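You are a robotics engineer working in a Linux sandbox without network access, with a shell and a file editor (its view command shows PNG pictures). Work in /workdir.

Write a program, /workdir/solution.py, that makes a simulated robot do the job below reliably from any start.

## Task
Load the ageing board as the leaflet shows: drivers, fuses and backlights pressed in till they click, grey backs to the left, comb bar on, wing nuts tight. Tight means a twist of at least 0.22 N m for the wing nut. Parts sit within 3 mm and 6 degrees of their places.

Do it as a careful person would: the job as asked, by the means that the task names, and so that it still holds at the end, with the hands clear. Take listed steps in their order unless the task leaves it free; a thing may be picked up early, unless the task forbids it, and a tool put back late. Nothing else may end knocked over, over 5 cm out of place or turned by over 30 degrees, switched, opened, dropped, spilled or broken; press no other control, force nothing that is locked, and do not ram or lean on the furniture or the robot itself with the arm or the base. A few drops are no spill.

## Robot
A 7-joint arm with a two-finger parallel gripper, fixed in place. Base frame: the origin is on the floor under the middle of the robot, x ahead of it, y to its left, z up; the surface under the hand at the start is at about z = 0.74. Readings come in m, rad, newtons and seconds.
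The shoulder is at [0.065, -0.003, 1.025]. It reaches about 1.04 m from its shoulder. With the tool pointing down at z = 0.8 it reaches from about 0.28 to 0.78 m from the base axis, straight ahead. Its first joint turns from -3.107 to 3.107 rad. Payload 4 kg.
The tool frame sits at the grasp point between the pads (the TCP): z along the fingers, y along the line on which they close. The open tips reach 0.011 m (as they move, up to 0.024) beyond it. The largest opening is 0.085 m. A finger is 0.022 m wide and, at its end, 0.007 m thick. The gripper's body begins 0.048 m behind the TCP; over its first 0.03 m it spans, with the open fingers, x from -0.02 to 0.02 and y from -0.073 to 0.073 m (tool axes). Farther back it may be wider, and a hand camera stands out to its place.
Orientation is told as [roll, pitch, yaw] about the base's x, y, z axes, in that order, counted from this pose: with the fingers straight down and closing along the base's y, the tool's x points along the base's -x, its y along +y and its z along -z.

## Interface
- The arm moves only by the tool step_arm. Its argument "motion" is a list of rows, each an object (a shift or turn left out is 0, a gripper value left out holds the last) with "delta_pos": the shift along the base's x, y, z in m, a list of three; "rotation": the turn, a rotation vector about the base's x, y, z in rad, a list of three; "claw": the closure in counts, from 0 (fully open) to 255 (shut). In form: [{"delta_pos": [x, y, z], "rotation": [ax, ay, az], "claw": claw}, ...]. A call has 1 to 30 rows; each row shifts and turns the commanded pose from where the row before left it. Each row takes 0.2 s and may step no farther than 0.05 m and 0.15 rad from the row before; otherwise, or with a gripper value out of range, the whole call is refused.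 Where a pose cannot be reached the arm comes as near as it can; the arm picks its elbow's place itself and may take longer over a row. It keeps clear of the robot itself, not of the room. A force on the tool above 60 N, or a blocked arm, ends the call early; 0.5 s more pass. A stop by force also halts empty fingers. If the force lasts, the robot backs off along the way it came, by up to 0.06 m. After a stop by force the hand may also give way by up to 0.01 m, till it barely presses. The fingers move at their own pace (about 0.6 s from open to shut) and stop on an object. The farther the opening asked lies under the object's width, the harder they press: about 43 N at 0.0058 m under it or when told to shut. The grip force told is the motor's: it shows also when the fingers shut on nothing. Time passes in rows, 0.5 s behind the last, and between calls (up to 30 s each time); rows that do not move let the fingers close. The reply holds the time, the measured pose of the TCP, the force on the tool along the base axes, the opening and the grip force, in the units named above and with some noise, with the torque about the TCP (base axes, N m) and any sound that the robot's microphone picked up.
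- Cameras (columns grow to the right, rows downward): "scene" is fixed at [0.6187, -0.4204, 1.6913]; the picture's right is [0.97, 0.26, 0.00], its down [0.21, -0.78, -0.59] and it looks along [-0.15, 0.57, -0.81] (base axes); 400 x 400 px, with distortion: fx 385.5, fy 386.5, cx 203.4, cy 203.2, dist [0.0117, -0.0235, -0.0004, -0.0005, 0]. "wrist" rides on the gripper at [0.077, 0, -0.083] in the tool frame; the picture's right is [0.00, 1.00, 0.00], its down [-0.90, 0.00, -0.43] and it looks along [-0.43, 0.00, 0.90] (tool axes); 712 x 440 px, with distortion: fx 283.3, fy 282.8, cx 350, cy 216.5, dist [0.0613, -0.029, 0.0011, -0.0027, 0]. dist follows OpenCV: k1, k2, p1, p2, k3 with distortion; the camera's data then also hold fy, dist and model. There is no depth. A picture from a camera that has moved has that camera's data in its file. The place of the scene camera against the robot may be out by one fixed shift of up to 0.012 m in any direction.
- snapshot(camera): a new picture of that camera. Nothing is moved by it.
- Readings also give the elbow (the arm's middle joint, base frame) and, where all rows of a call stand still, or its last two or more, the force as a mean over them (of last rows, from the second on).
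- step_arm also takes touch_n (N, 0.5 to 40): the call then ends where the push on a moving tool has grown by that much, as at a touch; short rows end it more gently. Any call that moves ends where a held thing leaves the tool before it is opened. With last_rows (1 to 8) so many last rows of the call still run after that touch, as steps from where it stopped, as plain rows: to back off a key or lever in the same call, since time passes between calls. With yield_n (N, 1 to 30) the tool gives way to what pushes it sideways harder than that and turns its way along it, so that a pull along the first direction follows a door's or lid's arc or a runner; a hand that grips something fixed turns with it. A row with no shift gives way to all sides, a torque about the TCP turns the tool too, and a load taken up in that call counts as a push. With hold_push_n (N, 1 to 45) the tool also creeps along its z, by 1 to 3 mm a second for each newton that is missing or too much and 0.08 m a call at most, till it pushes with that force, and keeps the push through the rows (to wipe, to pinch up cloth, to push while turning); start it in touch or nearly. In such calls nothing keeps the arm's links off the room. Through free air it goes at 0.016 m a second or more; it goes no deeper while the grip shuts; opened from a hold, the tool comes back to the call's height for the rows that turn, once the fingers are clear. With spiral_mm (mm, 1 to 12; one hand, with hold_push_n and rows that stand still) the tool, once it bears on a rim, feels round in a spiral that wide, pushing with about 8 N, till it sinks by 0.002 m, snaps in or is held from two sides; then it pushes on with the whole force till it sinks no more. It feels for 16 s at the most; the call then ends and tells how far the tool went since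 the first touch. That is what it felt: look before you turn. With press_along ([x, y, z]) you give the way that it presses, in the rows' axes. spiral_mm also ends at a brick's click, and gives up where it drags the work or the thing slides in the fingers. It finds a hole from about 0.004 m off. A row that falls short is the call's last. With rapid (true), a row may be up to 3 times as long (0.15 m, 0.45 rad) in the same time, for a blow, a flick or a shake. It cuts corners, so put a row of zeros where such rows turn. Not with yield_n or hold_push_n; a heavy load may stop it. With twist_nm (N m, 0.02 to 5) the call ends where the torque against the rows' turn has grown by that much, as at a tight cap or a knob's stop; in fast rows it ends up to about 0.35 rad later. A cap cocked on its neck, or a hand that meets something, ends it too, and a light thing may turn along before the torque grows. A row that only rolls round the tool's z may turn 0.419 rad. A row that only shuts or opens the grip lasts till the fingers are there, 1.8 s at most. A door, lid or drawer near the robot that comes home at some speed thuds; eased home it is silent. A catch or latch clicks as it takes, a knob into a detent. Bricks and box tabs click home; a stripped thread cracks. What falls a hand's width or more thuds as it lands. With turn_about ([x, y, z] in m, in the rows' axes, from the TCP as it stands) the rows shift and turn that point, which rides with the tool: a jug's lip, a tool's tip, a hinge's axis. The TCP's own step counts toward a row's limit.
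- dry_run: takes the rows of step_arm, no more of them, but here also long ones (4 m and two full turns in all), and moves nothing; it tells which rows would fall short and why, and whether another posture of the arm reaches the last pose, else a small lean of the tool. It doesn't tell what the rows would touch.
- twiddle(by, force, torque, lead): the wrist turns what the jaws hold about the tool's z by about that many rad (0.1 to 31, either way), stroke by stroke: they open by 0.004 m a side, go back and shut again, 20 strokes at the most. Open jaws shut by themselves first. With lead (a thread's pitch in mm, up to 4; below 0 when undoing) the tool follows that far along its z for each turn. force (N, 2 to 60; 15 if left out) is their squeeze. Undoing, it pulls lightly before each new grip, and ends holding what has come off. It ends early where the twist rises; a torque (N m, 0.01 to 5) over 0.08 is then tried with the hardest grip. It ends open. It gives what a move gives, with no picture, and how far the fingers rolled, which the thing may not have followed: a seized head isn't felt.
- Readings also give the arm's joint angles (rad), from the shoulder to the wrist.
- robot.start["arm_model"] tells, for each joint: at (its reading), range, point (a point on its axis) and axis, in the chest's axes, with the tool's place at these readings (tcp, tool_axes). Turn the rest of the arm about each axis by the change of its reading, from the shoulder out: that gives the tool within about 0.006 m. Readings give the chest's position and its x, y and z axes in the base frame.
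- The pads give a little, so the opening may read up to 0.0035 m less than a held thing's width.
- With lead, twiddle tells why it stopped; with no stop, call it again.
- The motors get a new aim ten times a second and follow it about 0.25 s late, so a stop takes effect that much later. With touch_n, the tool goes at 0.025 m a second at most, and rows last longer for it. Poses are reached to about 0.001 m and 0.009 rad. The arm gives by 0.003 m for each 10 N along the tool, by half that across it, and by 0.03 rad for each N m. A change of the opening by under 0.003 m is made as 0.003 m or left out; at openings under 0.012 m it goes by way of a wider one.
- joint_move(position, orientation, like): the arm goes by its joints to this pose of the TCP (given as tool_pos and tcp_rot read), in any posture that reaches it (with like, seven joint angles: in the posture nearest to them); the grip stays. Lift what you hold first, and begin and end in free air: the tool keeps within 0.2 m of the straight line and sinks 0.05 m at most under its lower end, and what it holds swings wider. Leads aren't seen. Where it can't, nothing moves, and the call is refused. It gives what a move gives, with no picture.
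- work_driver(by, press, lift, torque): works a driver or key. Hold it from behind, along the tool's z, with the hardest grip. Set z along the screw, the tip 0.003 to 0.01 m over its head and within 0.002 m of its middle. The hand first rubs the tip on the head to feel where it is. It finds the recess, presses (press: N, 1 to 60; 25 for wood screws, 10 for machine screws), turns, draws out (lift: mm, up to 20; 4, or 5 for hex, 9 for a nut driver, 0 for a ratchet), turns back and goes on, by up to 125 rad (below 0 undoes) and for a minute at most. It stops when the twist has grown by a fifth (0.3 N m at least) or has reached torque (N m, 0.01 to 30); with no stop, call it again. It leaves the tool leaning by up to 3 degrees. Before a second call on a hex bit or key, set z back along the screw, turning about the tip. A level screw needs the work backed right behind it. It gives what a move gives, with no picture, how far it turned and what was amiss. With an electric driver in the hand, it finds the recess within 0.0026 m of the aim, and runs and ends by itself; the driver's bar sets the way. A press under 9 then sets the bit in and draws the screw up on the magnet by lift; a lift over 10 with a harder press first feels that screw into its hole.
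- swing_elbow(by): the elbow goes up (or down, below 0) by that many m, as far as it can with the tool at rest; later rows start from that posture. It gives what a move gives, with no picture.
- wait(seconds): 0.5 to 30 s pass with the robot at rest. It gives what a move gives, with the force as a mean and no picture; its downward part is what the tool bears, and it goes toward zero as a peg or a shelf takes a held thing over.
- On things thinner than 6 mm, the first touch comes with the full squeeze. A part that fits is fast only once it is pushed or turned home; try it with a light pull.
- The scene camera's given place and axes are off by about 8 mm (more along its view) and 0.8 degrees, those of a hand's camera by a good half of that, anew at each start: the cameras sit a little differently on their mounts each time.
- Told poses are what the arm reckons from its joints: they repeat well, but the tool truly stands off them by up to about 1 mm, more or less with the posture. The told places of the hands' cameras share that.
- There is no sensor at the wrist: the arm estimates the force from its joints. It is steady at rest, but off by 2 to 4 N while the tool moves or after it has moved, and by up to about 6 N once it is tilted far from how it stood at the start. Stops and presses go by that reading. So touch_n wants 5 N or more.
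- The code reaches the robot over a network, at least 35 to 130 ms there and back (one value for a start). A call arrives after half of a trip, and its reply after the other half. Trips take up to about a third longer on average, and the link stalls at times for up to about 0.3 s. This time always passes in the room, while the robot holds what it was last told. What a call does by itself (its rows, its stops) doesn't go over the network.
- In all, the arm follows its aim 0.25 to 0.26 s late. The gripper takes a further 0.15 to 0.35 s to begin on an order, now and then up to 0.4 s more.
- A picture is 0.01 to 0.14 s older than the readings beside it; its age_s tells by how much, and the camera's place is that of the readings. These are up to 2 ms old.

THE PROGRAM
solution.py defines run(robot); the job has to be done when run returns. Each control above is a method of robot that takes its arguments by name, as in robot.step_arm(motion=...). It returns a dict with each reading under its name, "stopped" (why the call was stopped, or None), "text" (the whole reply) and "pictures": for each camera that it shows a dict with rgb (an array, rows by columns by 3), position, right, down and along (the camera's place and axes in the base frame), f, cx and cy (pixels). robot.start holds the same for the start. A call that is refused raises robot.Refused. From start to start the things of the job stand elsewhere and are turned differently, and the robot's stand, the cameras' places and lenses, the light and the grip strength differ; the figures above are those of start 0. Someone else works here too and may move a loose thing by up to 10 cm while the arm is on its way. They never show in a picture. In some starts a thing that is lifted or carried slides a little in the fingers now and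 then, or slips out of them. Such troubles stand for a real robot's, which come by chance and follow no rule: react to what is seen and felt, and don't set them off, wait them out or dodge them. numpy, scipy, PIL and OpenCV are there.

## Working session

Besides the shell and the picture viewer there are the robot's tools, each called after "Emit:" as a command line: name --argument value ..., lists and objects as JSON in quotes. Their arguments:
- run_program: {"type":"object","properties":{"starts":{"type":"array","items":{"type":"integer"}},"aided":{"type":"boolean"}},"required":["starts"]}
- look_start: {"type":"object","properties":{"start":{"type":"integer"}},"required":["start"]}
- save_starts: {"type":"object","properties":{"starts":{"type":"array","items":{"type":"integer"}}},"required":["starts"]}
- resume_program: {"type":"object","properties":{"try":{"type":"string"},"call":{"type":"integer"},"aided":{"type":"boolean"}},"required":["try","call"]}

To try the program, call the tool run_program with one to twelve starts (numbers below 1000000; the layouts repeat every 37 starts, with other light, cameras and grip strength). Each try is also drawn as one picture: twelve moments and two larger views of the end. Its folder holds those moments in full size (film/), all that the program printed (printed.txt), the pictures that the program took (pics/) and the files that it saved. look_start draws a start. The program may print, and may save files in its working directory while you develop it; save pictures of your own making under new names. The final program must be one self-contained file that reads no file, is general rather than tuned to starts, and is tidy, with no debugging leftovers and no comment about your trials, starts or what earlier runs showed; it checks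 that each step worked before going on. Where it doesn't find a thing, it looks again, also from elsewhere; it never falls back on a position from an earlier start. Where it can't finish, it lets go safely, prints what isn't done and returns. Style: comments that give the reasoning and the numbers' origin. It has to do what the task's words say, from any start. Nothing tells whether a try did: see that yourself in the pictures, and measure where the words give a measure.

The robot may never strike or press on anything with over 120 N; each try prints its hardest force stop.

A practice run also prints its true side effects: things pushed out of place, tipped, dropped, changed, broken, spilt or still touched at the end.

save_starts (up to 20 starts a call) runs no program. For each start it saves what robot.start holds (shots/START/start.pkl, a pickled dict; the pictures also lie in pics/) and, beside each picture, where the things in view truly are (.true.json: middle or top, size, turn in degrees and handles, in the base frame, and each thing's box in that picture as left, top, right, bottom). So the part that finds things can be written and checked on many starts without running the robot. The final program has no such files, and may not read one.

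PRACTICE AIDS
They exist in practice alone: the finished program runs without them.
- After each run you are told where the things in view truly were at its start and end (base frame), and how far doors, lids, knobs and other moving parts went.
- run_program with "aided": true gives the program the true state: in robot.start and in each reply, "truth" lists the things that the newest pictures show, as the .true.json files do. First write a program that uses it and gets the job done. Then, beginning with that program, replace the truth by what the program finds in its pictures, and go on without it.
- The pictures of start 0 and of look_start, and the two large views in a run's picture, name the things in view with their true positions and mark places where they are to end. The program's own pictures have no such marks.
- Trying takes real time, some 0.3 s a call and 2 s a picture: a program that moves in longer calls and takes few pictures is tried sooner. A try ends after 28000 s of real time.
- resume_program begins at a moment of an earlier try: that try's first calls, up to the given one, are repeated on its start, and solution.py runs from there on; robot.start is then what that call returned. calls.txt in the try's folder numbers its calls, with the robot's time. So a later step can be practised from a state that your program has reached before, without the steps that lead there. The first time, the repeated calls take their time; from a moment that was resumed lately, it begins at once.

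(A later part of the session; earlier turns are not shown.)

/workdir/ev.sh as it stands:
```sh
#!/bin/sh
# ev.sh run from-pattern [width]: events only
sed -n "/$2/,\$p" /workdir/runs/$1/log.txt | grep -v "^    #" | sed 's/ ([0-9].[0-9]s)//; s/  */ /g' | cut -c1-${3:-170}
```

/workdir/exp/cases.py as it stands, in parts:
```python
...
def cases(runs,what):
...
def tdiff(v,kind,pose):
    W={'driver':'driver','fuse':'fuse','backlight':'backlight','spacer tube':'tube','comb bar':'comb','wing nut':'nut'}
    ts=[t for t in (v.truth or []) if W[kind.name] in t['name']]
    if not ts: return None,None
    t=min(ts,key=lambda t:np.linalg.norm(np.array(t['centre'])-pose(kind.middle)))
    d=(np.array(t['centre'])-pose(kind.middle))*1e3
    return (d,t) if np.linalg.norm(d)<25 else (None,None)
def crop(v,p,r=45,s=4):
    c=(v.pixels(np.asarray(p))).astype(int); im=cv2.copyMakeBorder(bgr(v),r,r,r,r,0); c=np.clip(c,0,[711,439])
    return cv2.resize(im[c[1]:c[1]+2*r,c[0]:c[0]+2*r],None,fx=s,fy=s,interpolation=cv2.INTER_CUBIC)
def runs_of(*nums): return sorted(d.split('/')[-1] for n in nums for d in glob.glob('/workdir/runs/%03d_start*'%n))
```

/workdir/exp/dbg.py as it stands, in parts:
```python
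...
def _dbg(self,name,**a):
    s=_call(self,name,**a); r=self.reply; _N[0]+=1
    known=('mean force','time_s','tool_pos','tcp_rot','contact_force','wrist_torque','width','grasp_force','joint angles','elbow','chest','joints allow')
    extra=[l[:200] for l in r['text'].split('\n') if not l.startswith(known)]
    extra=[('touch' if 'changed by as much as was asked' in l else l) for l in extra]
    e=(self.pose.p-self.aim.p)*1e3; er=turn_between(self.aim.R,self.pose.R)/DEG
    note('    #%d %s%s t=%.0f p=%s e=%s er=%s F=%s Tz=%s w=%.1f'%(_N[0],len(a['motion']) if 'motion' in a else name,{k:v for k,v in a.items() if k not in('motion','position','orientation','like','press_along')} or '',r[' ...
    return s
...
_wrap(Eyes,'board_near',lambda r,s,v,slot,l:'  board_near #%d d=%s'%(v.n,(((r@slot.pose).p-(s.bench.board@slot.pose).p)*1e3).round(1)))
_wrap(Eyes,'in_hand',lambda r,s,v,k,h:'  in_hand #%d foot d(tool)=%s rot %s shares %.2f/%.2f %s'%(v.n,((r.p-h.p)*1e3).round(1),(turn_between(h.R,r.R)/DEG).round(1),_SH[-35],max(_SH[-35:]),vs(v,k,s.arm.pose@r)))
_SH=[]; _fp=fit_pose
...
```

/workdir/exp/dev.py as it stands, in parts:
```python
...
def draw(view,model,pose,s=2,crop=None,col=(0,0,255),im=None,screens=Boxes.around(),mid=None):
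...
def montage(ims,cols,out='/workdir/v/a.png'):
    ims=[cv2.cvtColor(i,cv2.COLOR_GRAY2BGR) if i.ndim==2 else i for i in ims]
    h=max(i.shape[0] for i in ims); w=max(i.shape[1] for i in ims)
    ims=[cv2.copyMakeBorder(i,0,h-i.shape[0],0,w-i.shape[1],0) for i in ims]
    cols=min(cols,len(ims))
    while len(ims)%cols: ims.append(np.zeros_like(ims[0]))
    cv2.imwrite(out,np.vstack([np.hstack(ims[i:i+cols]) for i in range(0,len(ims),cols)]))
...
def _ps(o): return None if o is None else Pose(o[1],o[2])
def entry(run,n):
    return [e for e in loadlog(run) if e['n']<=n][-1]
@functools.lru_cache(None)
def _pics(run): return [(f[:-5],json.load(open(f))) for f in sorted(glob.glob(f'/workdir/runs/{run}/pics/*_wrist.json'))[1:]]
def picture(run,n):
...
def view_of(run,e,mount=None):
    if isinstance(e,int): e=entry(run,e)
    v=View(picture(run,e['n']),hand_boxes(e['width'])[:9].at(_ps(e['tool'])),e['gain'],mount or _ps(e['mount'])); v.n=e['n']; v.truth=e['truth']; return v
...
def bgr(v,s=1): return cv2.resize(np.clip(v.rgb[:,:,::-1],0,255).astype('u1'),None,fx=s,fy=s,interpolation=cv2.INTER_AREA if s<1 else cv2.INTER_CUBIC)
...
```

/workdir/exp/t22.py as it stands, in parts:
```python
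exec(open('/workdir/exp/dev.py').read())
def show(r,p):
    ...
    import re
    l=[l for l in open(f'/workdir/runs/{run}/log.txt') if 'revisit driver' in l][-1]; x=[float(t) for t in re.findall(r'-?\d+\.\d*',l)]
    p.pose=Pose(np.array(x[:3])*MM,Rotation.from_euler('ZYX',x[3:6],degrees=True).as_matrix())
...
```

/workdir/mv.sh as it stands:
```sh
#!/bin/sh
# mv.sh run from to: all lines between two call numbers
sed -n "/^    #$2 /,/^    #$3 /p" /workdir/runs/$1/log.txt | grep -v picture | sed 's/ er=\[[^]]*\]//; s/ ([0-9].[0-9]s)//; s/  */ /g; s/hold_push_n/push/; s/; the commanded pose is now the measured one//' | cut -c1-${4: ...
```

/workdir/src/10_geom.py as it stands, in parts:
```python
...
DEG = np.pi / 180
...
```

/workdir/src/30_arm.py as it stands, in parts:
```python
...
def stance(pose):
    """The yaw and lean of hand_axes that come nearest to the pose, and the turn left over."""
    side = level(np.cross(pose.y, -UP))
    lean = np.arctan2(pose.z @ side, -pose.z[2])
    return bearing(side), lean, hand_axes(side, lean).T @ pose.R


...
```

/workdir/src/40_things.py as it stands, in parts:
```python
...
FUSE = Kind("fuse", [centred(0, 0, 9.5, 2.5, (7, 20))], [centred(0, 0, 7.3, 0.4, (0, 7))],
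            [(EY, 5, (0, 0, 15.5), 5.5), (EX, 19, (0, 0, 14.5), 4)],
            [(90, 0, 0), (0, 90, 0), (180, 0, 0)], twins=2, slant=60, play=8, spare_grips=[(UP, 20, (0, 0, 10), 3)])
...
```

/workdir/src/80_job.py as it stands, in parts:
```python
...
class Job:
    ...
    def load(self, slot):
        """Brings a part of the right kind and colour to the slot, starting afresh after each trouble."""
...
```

```bash
cd /workdir && cat > exp/t24.py <<'E'
exec(open('/workdir/exp/dev.py').read())
np.set_printoptions(precision=1)
rows=[]
for run,n,kind,col in cases(runs_of(22,23),'in_hand'):
    e=entry(run,n); tool=_ps(e['tool']); prior=tool@_ps(e['held'][1])
    class V: truth=e['truth']
    d,t=tdiff(V,kind,prior)
    if d is None: rows.append((kind.name,None)); continue
    dt=t['tilt']-prior.tilt/DEG
    rows.append((kind.name,d,dt))
    if np.linalg.norm(d)>2.2 or abs(dt)>3.5:
        l=[l for l in open(f'/workdir/runs/{run}/log.txt') if l.startswith('  in_hand #%d '%n)][0]
        print(run,n,kind.name,'w=%.0f lean %.0f'%(e['width']*1e3,stance(tool)[1]/DEG),'true-prior',d,'dtilt %.0f'%dt,'| est',l.split('foot')[1].split('TRUTH')[0].replace('  ',' '),'| after',l.split('d=')[-1].split('yaw')[0])
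import collections
print(collections.Counter((r[0],r[1] is None) for r in rows))
E
python exp/t24.py
```

```text
022_start22 306 fuse w=6 lean 0 true-prior [-1.  -1.9  1.8] dtilt 9 | est  d(tool)=[-0.7 0.3 0.4] rot [-0. -0.1 0. ] shares [0.46 0.7 ]  | after [-0.6 -2.5  2.2] tilt 15/6 
022_start5 128 driver w=14 lean -40 true-prior [ 0.2 -0.1 -3.1] dtilt 1 | est  d(tool)=[0.3 0.1 0.4] rot [-0. 0. 0.] shares [0.52 0.66]  | after [ 0.3 -0.1 -2.6] tilt 1/0 
022_start5 139 driver w=14 lean -40 true-prior [ 0.4 -0.5 -3.1] dtilt 1 | est  d(tool)=[10.5 0.2 -5. ] rot [0.1 7.4 0.1] shares [0.47 0.68]  | after [-6.1  6.2 -0. ] tilt 1/7 
022_start5 152 driver w=14 lean -47 true-prior [-5.8  5.8  7.1] dtilt 13 | est  d(tool)=[-13.6 -0.2  4.6] rot [ -0.2 -12.4 -0. ] shares [0.36 0.73]  | after [ 0.7 -0.9  0.6] tilt 13/12 
023_start2 96 driver w=22 lean 49 true-prior [ 0.3  1.2 -2.2] dtilt -1 | est  d(tool)=[ 0.3 -0.3 -0.2] rot [-0.2 -0.4 0.1] shares 0.85/0.87  | after [-0.   1.2 -2.6] tilt 89/90 
023_start2 315 backlight w=3 lean 0 true-prior [ 0.1 -0.2 -5.8] dtilt 3 | est  d(tool)=[10.8 0.2 -0.3] rot [-0.2 8.2 -0.1] shares 0.51/0.73  | after [-4.5 -0.1 -5.7] tilt 3/8 
023_start2 894 backlight w=3 lean -5 true-prior [ 0.   0.2 -5.5] dtilt 1 | est  d(tool)=[ 1.5 -0.5 2.2] rot [ 0.2 0.4 -0. ] shares 0.63/0.77  | after [-1.  -0.1 -3.1] tilt 1/1 
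023_start2 990 comb bar w=24 lean -10 true-prior [-0.9  1.3 -4.2] dtilt -0 | est  d(tool)=[0. 0. 0.] rot [0. 0. 0.] shares 0.29/0.92  | after [-0.9  1.3 -4.2] tilt 0/0 
023_start22 515 backlight w=38 lean -0 true-prior [-0.  -0.4 -2.8] dtilt -0 | est  d(tool)=[-0.4 -0.5 3.5] rot [ 0.2 0.4 -0.1] shares 0.56/0.80  | after [-0.4 -1.   0.7] tilt 0/0 
023_start3 1055 fuse w=5 lean -4 true-prior [-0.3  0.6  2.9] dtilt 3 | est  d(tool)=[ 0.  0.2 -2.7] rot [0. 0. 0.] shares 0.59/0.82  | after [-0.   1.2  0.2] tilt 13/10 
023_start5 211 driver w=24 lean 32 true-prior [ 0.  -0.4 -1.4] dtilt -6 | est  d(tool)=[-0.4 -0.  0.6] rot [ 0.  0.7 -0. ] shares 0.81/0.81  | after [ 0.1 -0.4 -0.8] tilt 84/89 
023_start5 600 backlight w=3 lean -0 true-prior [ 1.   0.3 -2.4] dtilt 1 | est  d(tool)=[0.8 0.4 2.1] rot [-0.  0.5 0. ] shares 0.80/0.87  | after [ 0.5  0.2 -0.4] tilt 1/0 
023_start5 619 backlight w=38 lean -0 true-prior [ 0.8 -0.1 -2.6] dtilt -0 | est  d(tool)=[ 0.9 -0.5 1.9] rot [0.2 0.6 0.1] shares 0.64/0.81  | after [ 0.2  0.  -0.6] tilt 0/0 
023_start6 199 driver w=24 lean -41 true-prior [-2.3  0.1 -2.8] dtilt 1 | est  d(tool)=[ 0.8 -0.1 3.3] rot [-0.1 -0.6 0. ] shares 0.58/0.96  | after [-0.9 -0.   0.2] tilt 1/1 
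023_start7 101 driver w=30 lean -30 true-prior [-3.2 -1.9  0.1] dtilt 0 | est  d(tool)=[-0.9 0.4 0.1] rot [-0.1 -0.2 0. ] shares 0.69/0.69  | after [-2.6 -1.3 -0.3] tilt 90/90 
023_start7 1122 backlight w=38 lean 14 true-prior [ 0.2 -0.  -2.5] dtilt -1 | est  d(tool)=[-0.7 -0.1 2.5] rot [ 0.1 -0.3 0. ] shares 0.69/0.95  | after [0.1 0.  0.1] tilt 0/1 
023_start8 312 backlight w=38 lean -0 true-prior [ 0.4  0.2 -5.2] dtilt 1 | est  d(tool)=[1.3 0.1 4. ] rot [-0.  0.8 -0.1] shares 0.55/0.86  | after [ 0.8 -0.3 -1.2] tilt 1/1 
023_start8 457 backlight w=3 lean -0 true-prior [ 1.1  0.9 -6.2] dtilt 2 | est  d(tool)=[ 0.3 -0.2 0.1] rot [-0.  0.  0.1] shares 0.85/0.91  | after [ 1.1  0.5 -6.1] tilt 2/0 
023_start8 533 comb bar w=24 lean -0 true-prior [ 0.9  0.4 -3. ] dtilt -0 | est  d(tool)=[0. 0. 0.] rot [0. 0. 0.] shares 0.41/1.00  | after [ 0.9  0.4 -3. ] tilt 0/0 
023_start8 659 wing nut w=38 lean 37 true-prior [ 1.2  0.9 -2.7] dtilt -0 | est  d(tool)=[ 0.3 -0.2 0.4] rot [ 0.1 0. -0.1] shares 0.79/0.81  | after [ 0.7  0.7 -2.6] tilt 12/12 
Counter({('driver', False): 80, ('backlight', False): 64, ('fuse', True): 17, ('fuse', False): 16, ('wing nut', True): 15, ('spacer tube', False): 14, ('comb bar', False): 7, ('wing nut', False): 3})
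```

```bash
cd /workdir && ./ev.sh 023_start2 '== green backlight 2' 175 | grep -v "recovered\|examine\|board_near\|line_up" | head -22; ./mv.sh 023_start2 681 686 150; python - <<'E'
exec(open('exp/dev.py').read())
r='023_start2'
montage([bgr(view_of(r,n),0.75) for n in (335,337,339,682)],2)
E
```

```text
== green backlight 2
 plan backlight w=3 open=14 pick yaw -40 lean -0 -> HOME yaw 5 lean 0 at [509. -51. 763.] tilt 0 hand [ 5. -0. 95.5]
 refit #605 backlight share 0.93 moved [-1. -0.8 0.1] rot [ 1.2 -0. 0.4] TRUTH green plu d=[-0.5 -0.6 -0.7] tilt 2/1 yaw -90.0
 !! Job.pick: Trouble('a move was stopped: stopped in row 5: the held thing left the tool; the commanded pose is now the measured one')
 match #614 green backlight g=1 n=0 score 0.88 [394.9 334.4 744.3] [-0.2 -0.2 0.8] TRUTH green plu d=[0.3 0.1 0.2] tilt 1/1 yaw -90.0
 plan backlight w=3 open=14 pick yaw -40 lean -5 -> HOME yaw 5 lean -5 at [509. -51. 763.] tilt 0 hand [ 5. 0. 96.3]
 refit #620 backlight share 1.00 moved [0.6 0.6 0. ] rot [0.2 0. 0.1] TRUTH green plu d=[-0.4 -0.5 0.2] tilt 1/1 yaw -90.0
 in_hand #628 foot d(tool)=[-0.1 -0.5 -0.2] rot [ 0.2 -0. 0. ] shares 0.79/0.79 TRUTH green plu d=[-0.4 -0.6 -0.3] tilt 0/0 yaw -90.0
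 seat green backlight 2 True d=[ 0.6 0.4 -0.6]
 refit #636 backlight share 0.89 moved [-0.8 2. 0.1] rot [-0.1 -0. -0.1] TRUTH green plu d=[-0. -1.1 0.1] tilt 0/0 yaw -90.0
== green backlight 3
 plan backlight w=3 open=14 pick yaw -35 lean -0 -> HOME yaw 8 lean 0 at [509. -77. 763.] tilt 0 hand [ 5. -0. 95.5]
 refit #640 backlight share 0.80 moved [-0.9 1.2 0. ] rot [-1.9 -0. -0. ] TRUTH green plu d=[-0.6 -0.6 -0.6] tilt 2/2 yaw -90.0
 !! Mover.go: Trouble('a move was stopped: stopped in row 6: the held thing left the tool; the commanded pose is now the measured one')
 !! Job.insert: Trouble('a move was stopped: stopped in row 6: the held thing left the tool; the commanded pose is now the measured one')
 match #652 green backlight g=1 n=0 score 0.45 [502.9 -81.1 759.5] [-0.4 5.5 -2.7] TRUTH green plu d=[ 1. 29.1 4.2] tilt 0/6 yaw -90.0
 match #652 green backlight g=12 n=39 score 0.17 [ 567.8 -102.6 777.5] [-88.1 7.2 100.2] TRUTH green plu d=[-17.9 53. 36. ] tilt 0/100 yaw -90.0
 match #652 green backlight g=132 n=0 score 0.82 [448.1 -74.8 787.4] [ 78. 0.3 -122.4] TRUTH green plu d=[ 0. -0.5 -0.6] tilt 122/122 yaw 168.0
 plan backlight w=38 open=48 pick yaw -3 lean -5 -> stage yaw -69 lean -5 at [375. 473. 791.] tilt 122 hand [ -0. -15.4 66.5]
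 refit #661 backlight share 0.85 moved [ 0.8 -0.1 -0.2] rot [0.1 0.2 0.1] TRUTH green plu d=[-0.7 -0.5 -0.4] tilt 122/122 yaw 168.0
 in_hand #669 foot d(tool)=[ 0.1 -0.5 0.6] rot [ 0.5 -0.8 -0.3] shares 0.72/0.72 TRUTH green plu d=[-1.2 -0.3 0.1] tilt 122/122 yaw 171.0
 match #676 green backlight g=1 n=0 score 0.36 [378.1 475.2 784. ] [ 79.7 2.4 -120.4] TRUTH green plu d=[ 5.1 -2.9 -21.5] tilt 90/120 yaw 15.0
 #681 13 t=1202 p=[314. 485.3 798.2] e=[ 0. -0.3 -0.7] F=[-0.91 -0.75 1.19] Tz=-0.08 w=48.4 
 refit #682 backlight share 0.97 moved [1. 0.3 0. ] rot [0. 0. 0.1] TRUTH green plu d=[-0.8 -0.8 -0.8] tilt 90/90 yaw 15.0
 #683 4 t=1203 p=[315.2 485.2 788.4] e=[ 0.2 -0.5 -0.5] F=[-0.85 0.77 2.57] Tz=-0.02 w=48.4 
 #684 7{'touch_n': 12} t=1205 p=[315.1 485.8 762.9] e=[ 0.1 0.4 -1. ] F=[-1. 0.4 1.9] Tz=0.11 w=48.4 
 #685 2 t=1208 p=[315.1 488.2 766.3] e=[0.1 2.8 2.4] F=[-0.63 1.26 4.71] Tz=0.0 w=0.0 
 !! Job.pick: Trouble('the backlight is not in the fingers as it should be')
 #686 3 t=1209 p=[314.9 487.5 766.3] e=[-0.1 2.1 1.1] F=[-0.04 1.84 3.72] Tz=0.01 w=0.0 Traceback (most recent call last):
  File "<stdin>", line 3, in <module>
  File "<string>", line 42, in view_of
  File "<string>", line 38, in picture
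AssertionError
```

View /workdir/v/a.png

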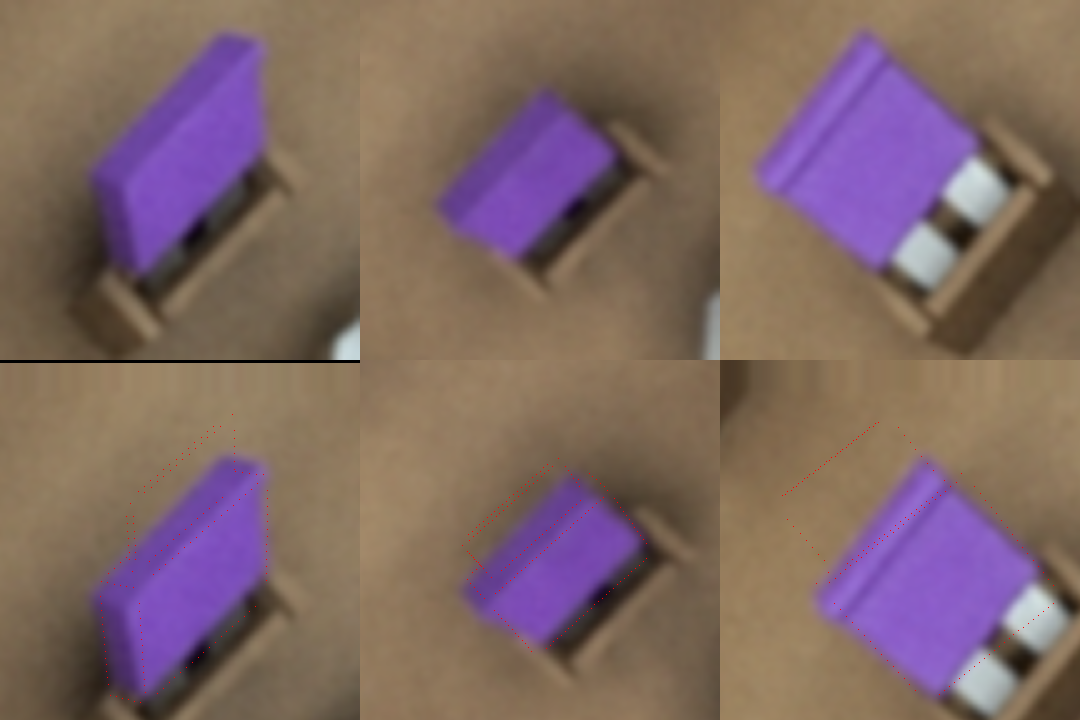

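```bash
cd /workdir && ls runs/023_start2/pics | grep -c png; ls runs/023_start2/pics | tail -3; python -c "
import pickle;print(len(pickle.load(open('runs/023_start2/log.pkl','rb'))))"; du -sh runs/023_start2; df -h . | tail -1; sed -n '/^    #676 /,/^    #740 /p' runs/023_start2/log.txt | grep -E "plan|match.*g=1 |touch_n|^    #[0-9]* 2 " | sed 's/ er=\[[^]]*\]//; s/  */ /g' | cut -c1-150 | head -24
```

```text
238
985_wrist.png
994_wrist.json
994_wrist.png
236
114M	runs/023_start2
/dev/vda        252G  3.4G   78G   5% /
 match #676 green backlight g=1 n=0 score 0.36 [378.1 475.2 784. ] [ 79.7 2.4 -120.4] TRUTH green plu d=[ 5.1 -2.9 -21.5] tilt 90/120 yaw 15.0 (0.0s)
 plan backlight w=38 open=48 pick yaw -68 lean -0 -> stage yaw -66 lean -0 at [422. 472. 746.] tilt 90 hand [ -0. -22.1 76. ] (1.2s)
 #684 7{'touch_n': 12} t=1205 p=[315.1 485.8 762.9] e=[ 0.1 0.4 -1. ] F=[-1. 0.4 1.9] Tz=0.11 w=48.4 
 #685 2 t=1208 p=[315.1 488.2 766.3] e=[0.1 2.8 2.4] F=[-0.63 1.26 4.71] Tz=0.0 w=0.0 
 #687 2 t=1210 p=[314.9 487.4 766.3] e=[-0.1 2. 1.1] F=[-0.06 1.82 3.79] Tz=-0.01 w=0.0 
 #688 2 t=1212 p=[315.1 485.6 764.6] e=[ 0.1 0.2 -0.6] F=[-0.87 0.32 1.63] Tz=-0.06 w=47.6 
 match #691 green backlight g=1 n=0 score 0.89 [388.5 469.4 741.3] [ 80.2 1.2 -89.9] TRUTH green plu d=[ 0.4 -0.6 -0.4] tilt 90/90 yaw 16.0 (0.0s)
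 plan backlight w=38 open=48 pick yaw -67 lean -0 -> stage yaw -64 lean -0 at [422. 473. 746.] tilt 90 hand [ -0. -22.5 76. ] (1.2s)
 #699 7{'touch_n': 12} t=1229 p=[314.7 482.6 763.3] e=[ 0.2 -0.1 -1.1] F=[0.2 0.9 3.2] Tz=0.23 w=48.4 
 #700 2 t=1231 p=[315.1 484.1 766.5] e=[0.6 1.4 2.1] F=[0.12 2.02 4.78] Tz=0.17 w=0.0 
 #702 2 t=1232 p=[315.1 483.3 766.5] e=[0.6 0.6 0.9] F=[-0.33 1.22 2.52] Tz=0.14 w=0.0 ['stopped in row 2: the held thing left the tool; the commanded
 #703 2 t=1234 p=[315.2 483.1 766. ] e=[0.7 0.4 0.4] F=[0.13 0.07 1.99] Tz=0.02 w=47.6 
 match #706 green backlight g=1 n=0 score 0.90 [388.5 469. 741.7] [ 82.2 1.4 -89.9] TRUTH green plu d=[-0.3 -0.7 -0.8] tilt 90/90 yaw 18.0 (0.0s)
 plan backlight w=38 open=48 pick yaw -65 lean -0 -> stage yaw -62 lean -0 at [422. 474. 746.] tilt 90 hand [ -0. -22.1 76. ] (1.2s)
 #714 7{'touch_n': 12} t=1252 p=[314.2 480. 764. ] e=[-0.1 0.1 0. ] F=[-1.6 -0.1 2. ] Tz=0.18 w=48.4 
 #715 2 t=1254 p=[314.4 480.6 766.3] e=[0.1 0.7 2.3] F=[-1.25 1.03 3.55] Tz=0.02 w=0.0 
 #716 2 t=1254 p=[314.4 480.6 766.3] e=[0.1 0.7 2.3] F=[-0.95 1.55 4.24] Tz=0.02 w=0.0 
 #717 2 t=1256 p=[314.4 480.3 764. ] e=[0.1 0.4 0. ] F=[-1.16 0.33 3.02] Tz=0.09 w=47.9 
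 match #720 green backlight g=1 n=0 score 0.85 [387.8 465. 741.5] [ 83. 1.5 -89.9] TRUTH green plu d=[ 0.4 -0.2 -0.6] tilt 90/90 yaw 19.0 (0.0s)
 plan backlight w=38 open=48 pick yaw -64 lean -0 -> stage yaw -61 lean -0 at [422. 475. 746.] tilt 90 hand [ -0. -22.5 76.1] (1.2s)
 #728 7{'touch_n': 12} t=1273 p=[312.5 474.8 764. ] e=[-0.8 -0.3 -0.2] F=[-0.5 1. 2.4] Tz=0.15 w=47.9 
 #729 2 t=1275 p=[313.5 476.2 766.6] e=[0.2 1.1 2.4] F=[-0.14 1.92 3.88] Tz=-0.1 w=0.0 
 #730 2 t=1276 p=[313.5 476.2 766.6] e=[0.2 1.1 2.4] F=[0.05 2.36 4.69] Tz=-0.09 w=0.0 
 #731 2 t=1278 p=[313.7 475.3 764.1] e=[ 0.4 0.2 -0.1] F=[-0.37 0.94 3.35] Tz=-0.01 w=47.9 
```

```bash
cd /workdir && sed -i "s#sorted(glob.glob(f'/workdir/runs/{run}/pics/\*_wrist.json'))#sorted(glob.glob(f'/workdir/runs/{run}/pics/*_wrist.json'),key=lambda f:int(f.split('/')[-1].split('_')[0]))#" exp/dev.py; sed -i "s/; s\/hold_push_n/; s\/'stops so far[^']*'\/\/; s\/hold_push_n/" mv.sh; ./ev.sh 023_start5 '== fuse of the orange' 160 | grep -v "recovered\|examine\|board_near" | sed -n 4,24p | cut -c1-150; ./mv.sh 023_start5 341 356 190; grep -m2 "passed its limit\|blocked" runs/023_start8/log.txt | cut -c1-220
```

```text
 !! Mover.go: Trouble('a move was stopped: stopped in row 7: the held thing left the tool; the commanded pose is now the measured one')
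 !! Job.line_up: Trouble('a move was stopped: stopped in row 7: the held thing left the tool; the commanded pose is now the measured one')
 !! Job.insert: Trouble('a move was stopped: stopped in row 7: the held thing left the tool; the commanded pose is now the measured one')
 match #295 purple fuse g=1 n=0 score 0.10 [606.4 118.6 738.9] [-36.9 -2.3 -1.5] TRUTH purple fu d=[-187.3 172. 26.1] tilt 0/3 yaw -45.0
 match #321 purple fuse g=54 n=6 score 0.70 [674. 166.9 762.6] [ 136.6 19.4 -180. ] TRUTH purple fu d=[-257.5 126.4 21.8] tilt 0/161 yaw -45.0
 match #321 purple fuse g=174 n=0 score 0.82 [680.6 160.4 737. ] [-42.5 -20.1 -1.2] TRUTH purple fu d=[-259.2 128.1 28.6] tilt 0/20 yaw -45.0
 plan fuse w=5 open=15 pick yaw -57 lean 10 -> HOME yaw 116 lean -10 at [530. 181. 764.] tilt 0 hand [ 7. -0. 34.7]
 refit #332 fuse share 0.88 moved [-0.2 0.3 -0. ] rot [-0. 0. 0.2] TRUTH purple fu d=[-259. 127.8 28.7] tilt 0/20 yaw -45.0
 in_hand #340 foot d(tool)=[6.2 0.1 9.3] rot [-0. 8.3 0. ] shares 0.36/0.79 TRUTH purple fu d=[-108.8 107.7 -7.7] tilt 0/8 yaw -45.0
 line_up tool home [522.9 187.6 808.3]
 seat fuse of the orange zone True d=[ -7.6 -4.5 -11.9]
 push_home False
 !! Job.secure: Trouble('the fuse of the orange zone does not click')
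 match #359 purple fuse g=1 n=0 score 0.60 [529.9 182. 762.8] [135.4 -0.6 -1.2] TRUTH purple fu d=[-110.8 109.2 2.2] tilt 0/1 yaw -45.0
 match #359 purple fuse g=174 n=0 score 0.86 [479.8 68.2 741.4] [-120.1 1.5 85.4] TRUTH purple fu d=[-52.2 217.8 32.8] tilt 0/85 yaw -45.0
 plan fuse w=19 open=29 pick yaw -39 lean 0 -> stage yaw -22 lean 0 at [569. -85. 746.] tilt 85 hand [-0. 22.6 16.3]
 refit #365 fuse share 0.84 moved [-0.2 0.2 -0.1] rot [-0. -0. -0.1] TRUTH purple fu d=[-52. 217.7 32.9] tilt 0/85 yaw -45.0
 in_hand #371 foot d(tool)=[0.2 0.1 0.2] rot [-0. 0.1 0. ] shares 0.56/0.68 TRUTH purple fu d=[-140.6 371.1 -6.4] tilt 0/86 yaw -45.0
 match #377 purple fuse g=1 n=0 score 0.78 [568.6 -84.8 741.3] [-119.5 -1.4 84.9] TRUTH purple fu d=[-141. 370.9 32.8] tilt 0/85 yaw -45.0
 plan fuse w=19 open=29 pick yaw -22 lean 0 -> stage yaw -22 lean 0 at [569. -85. 746.] tilt 85 hand [ 0. 22.6 16.5]
 refit #383 fuse share 0.78 moved [ 0. 0.4 -0.1] rot [-0. -0. 0.1] TRUTH purple fu d=[-141. 370.5 32.9] tilt 0/85 yaw -45.0
    #576 19{'hold_push_n': 6} t=1068 p=[394.4 455.3 880.2] e=[ -7.8  -3.4 -13.8] er=[  0.3   3.5 118.9] F=[ 1.7  0.7 -0.1] Tz=0.22 w=37.4 ['out of reach, approached as far as the arm can: row 5 (row 5: joint 7 at its end
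    #682 22{'hold_push_n': 6} t=1344 p=[591.8 260.2 881. ] e=[ -8.4  -0.8 -14.6] er=[  2.6   1.7 120.9] F=[-0.2 -2.7  0.5] Tz=-0.03 w=37.4 ['out of reach, approached as far as the arm can: row 7 (row 7: joint 7 at its en./mv.sh: line 3: unexpected EOF while looking for matching `''
```

```bash
cd /workdir && cat > mv.sh <<'E'
#!/bin/sh
# mv.sh run from to: all lines between two call numbers
sed -n "/^    #$2 /,/^    #$3 /p" /workdir/runs/$1/log.txt | grep -v picture | sed "s/'stops so far[^']*'//; s/ er=\[[^]]*\]//; s/ ([0-9].[0-9]s)//; s/  */ /g; s/hold_push_n/push/; s/; the commanded pose is now the measured one//; s/\[\]//; s/ Tz=[^ ]*//; s/approached as far as the arm can//" | cut -c1-${4:-200}
E
sed -i "s/if not l.startswith(known)\]/if not l.startswith(known+('stops so far',))]/" exp/dbg.py
./mv.sh 023_start5 341 347 190;  ./mv.sh 023_start8 574 582 170; grep -n "the hardest at" runs/023_start8/log.txt | awk '{print $2, $NF, $(NF-1)}' | uniq -f1 | head;  ./mv.sh 023_start0 484 487; python - <<'E'
exec(open('exp/dev.py').read())
r='023_start5'
ims=[crop(view_of(r,n),np.array([.68,.16,.75]),40,4) for n in (321,323,325,332)]
v=view_of(r,340); e=entry(r,340); P=_ps(e['tool'])@_ps(e['held'][1])
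ims+=[draw(v,FUSE.model,P,2,160)]
r='023_start2'; ims+=[cv2.resize(bgr(view_of(r,337))[:,136:576],(320,320))]
montage(ims,3)
E
```

```text
 #341 4 t=630 p=[523.2 187.5 818.8] e=[ 0.3 -0.1 -0.5] F=[ 2.15 -0.02 0.01] w=4.3 
 line_up tool home [522.9 187.6 808.3]
 #342 3{'touch_n': 8} t=631 p=[523.1 187.6 808. ] e=[ 0.2 0. -0.3] F=[0.8 0.7 0.7] w=4.3 
 #343 5{'push': 20} t=633 p=[523.1 187.6 798.7] e=[ 0.2 0. -9.6] F=[-1.93 -0.48 12.01] w=4.3 
 #344 5{'push': 30} t=634 p=[523.3 187.2 797.4] e=[ 0.4 -0.4 4.2] F=[-5.98 -2.64 28.1 ] w=4.3 
 #345 5{'push': 36, 'spiral_mm': 4} t=642 p=[515.3 183.1 796.4] e=[-7.6 -4.5 11.9] F=[-0.45 0.83 9.01] w=4.3 ['the tool went since the first touch: [-0.008, -0.004, -0.0011]']
 seat fuse of the orange zone True d=[ -7.6 -4.5 -11.9]
 #346 3 t=644 p=[514.8 182.9 796.5] e=[-0.5 -0.2 1. ] F=[1.7 0.46 1.3 ] w=4.3 
 #347 2 t=645 p=[514.6 183.3 796.4] e=[-0.7 0.2 0.9] F=[0.44 0.5 2.87] w=14.9 
 #574 4 t=1065 p=[402. 458.5 900.9] e=[-0.3 -0.2 0.5] F=[-0.88 -1.01 -0.67] w=37.4 
 line_up tool home [402.3 458.7 886.4]
 #575 4{'touch_n': 8} t=1067 p=[402.2 458.1 894. ] e=[-0. -0.6 7.4] F=[-0.9 -1.9 -1. ] w=37.4 ['touch']
 #576 19{'push': 6} t=1068 p=[394.4 455.3 880.2] e=[ -7.8 -3.4 -13.8] F=[ 1.7 0.7 -0.1] w=37.4 ['out of reach, : row 5 (row 5: joint 7 at its end (1 is at the shoulder); 
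 seat left wing nut True d=[-7.9 -3.4 -6.2]
 #577 2 t=1070 p=[394.3 455. 879.3] e=[-7.9 -3.7 -0.9] F=[1.08 0.12 0.01] w=48.0 
 #578 6 t=1072 p=[394.3 455.2 914.4] e=[-7.9 -3.5 -0.8] F=[ 0.19 -0.71 -1.85] w=48.0 
 #579 17 t=1076 p=[400.9 458.5 910.7] e=[-0.4 0.4 -0.1] F=[ 0.57 -0.37 -0.7 ] w=48.0 
 #580 5 t=1077 p=[401.7 458. 885.6] e=[ 0.4 -0.1 -0.2] F=[ 0.23 -1.8 -0.52] w=48.0 
 #581 2 t=1079 p=[401.7 458. 885.6] e=[ 0.3 -0.1 -0.1] F=[ 0.17 -1.85 -0.38] w=16.0 
 #582 15{'twist_nm': 0.3} t=1082 p=[402.7 457.8 885.5] e=[ 1.3 -0.3 -0.2] F=[2.3 0. 0.1] w=16.0 ['out of reach, : row 13 (row 13: joint 7 at its end (1 is at the shoulder
#576 one'] measured
#577 N'] 78
#642 one'] measured
#643 N'] 78
#661 'touch'] N',
#662 N'] 78
#681 'touch'] N',
#682 one'] measured
#683 N'] 78
#748 one'] measured
 #484 6 t=820 p=[428. 62.8 805.9] e=[-0.1 -0.2 0.2] F=[3.04 0.26 2.54] w=33.5 
 #485 4 t=821 p=[427.9 63.1 795.6] e=[-0.1 0.1 -0.1] F=[1.97 0.76 0.93] w=33.5 
 #486 7{'touch_n': 12} t=824 p=[428.6 63.9 777.2] e=[0.9 1.1 6.5] F=[ 2.1 -0.8 5.2] w=33.5 ['touch']
 !! Job.pick: Trouble('something keeps the fingers off the comb bar')
 #487 3 t=825 p=[428.2 62.7 777.6] e=[ 0.4 -0.2 -1.1] F=[1.96 1.96 0.26] w=33.5 
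```

View /workdir/v/a.png

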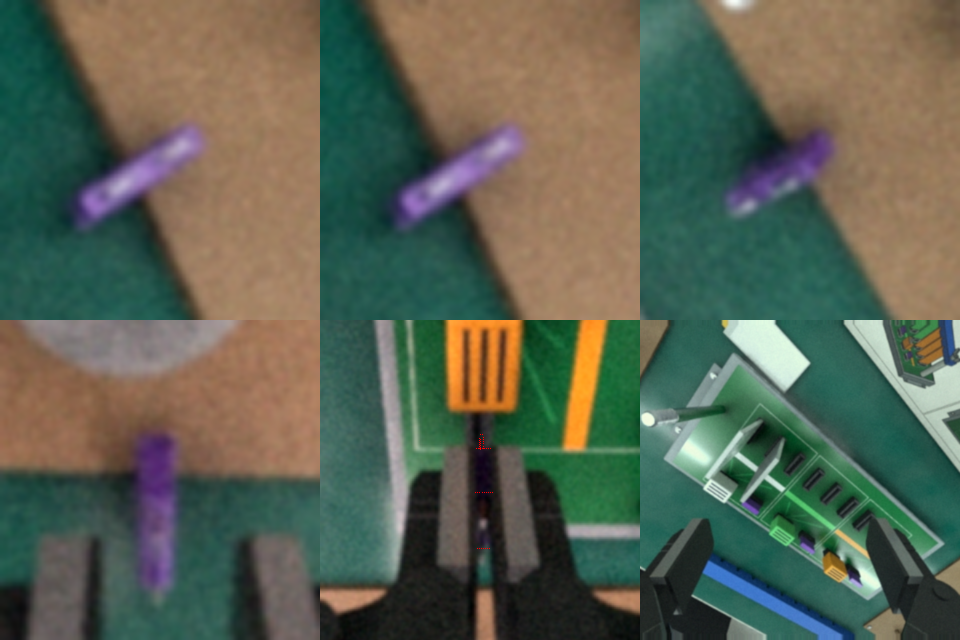

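```bash
cd /workdir && wc -l src/*.py
```

```text
  176 src/10_geom.py
  184 src/20_fit.py
  265 src/30_arm.py
  167 src/40_things.py
  329 src/50_bench.py
  201 src/60_plan.py
  218 src/70_eyes.py
  311 src/80_job.py
 1851 total
```

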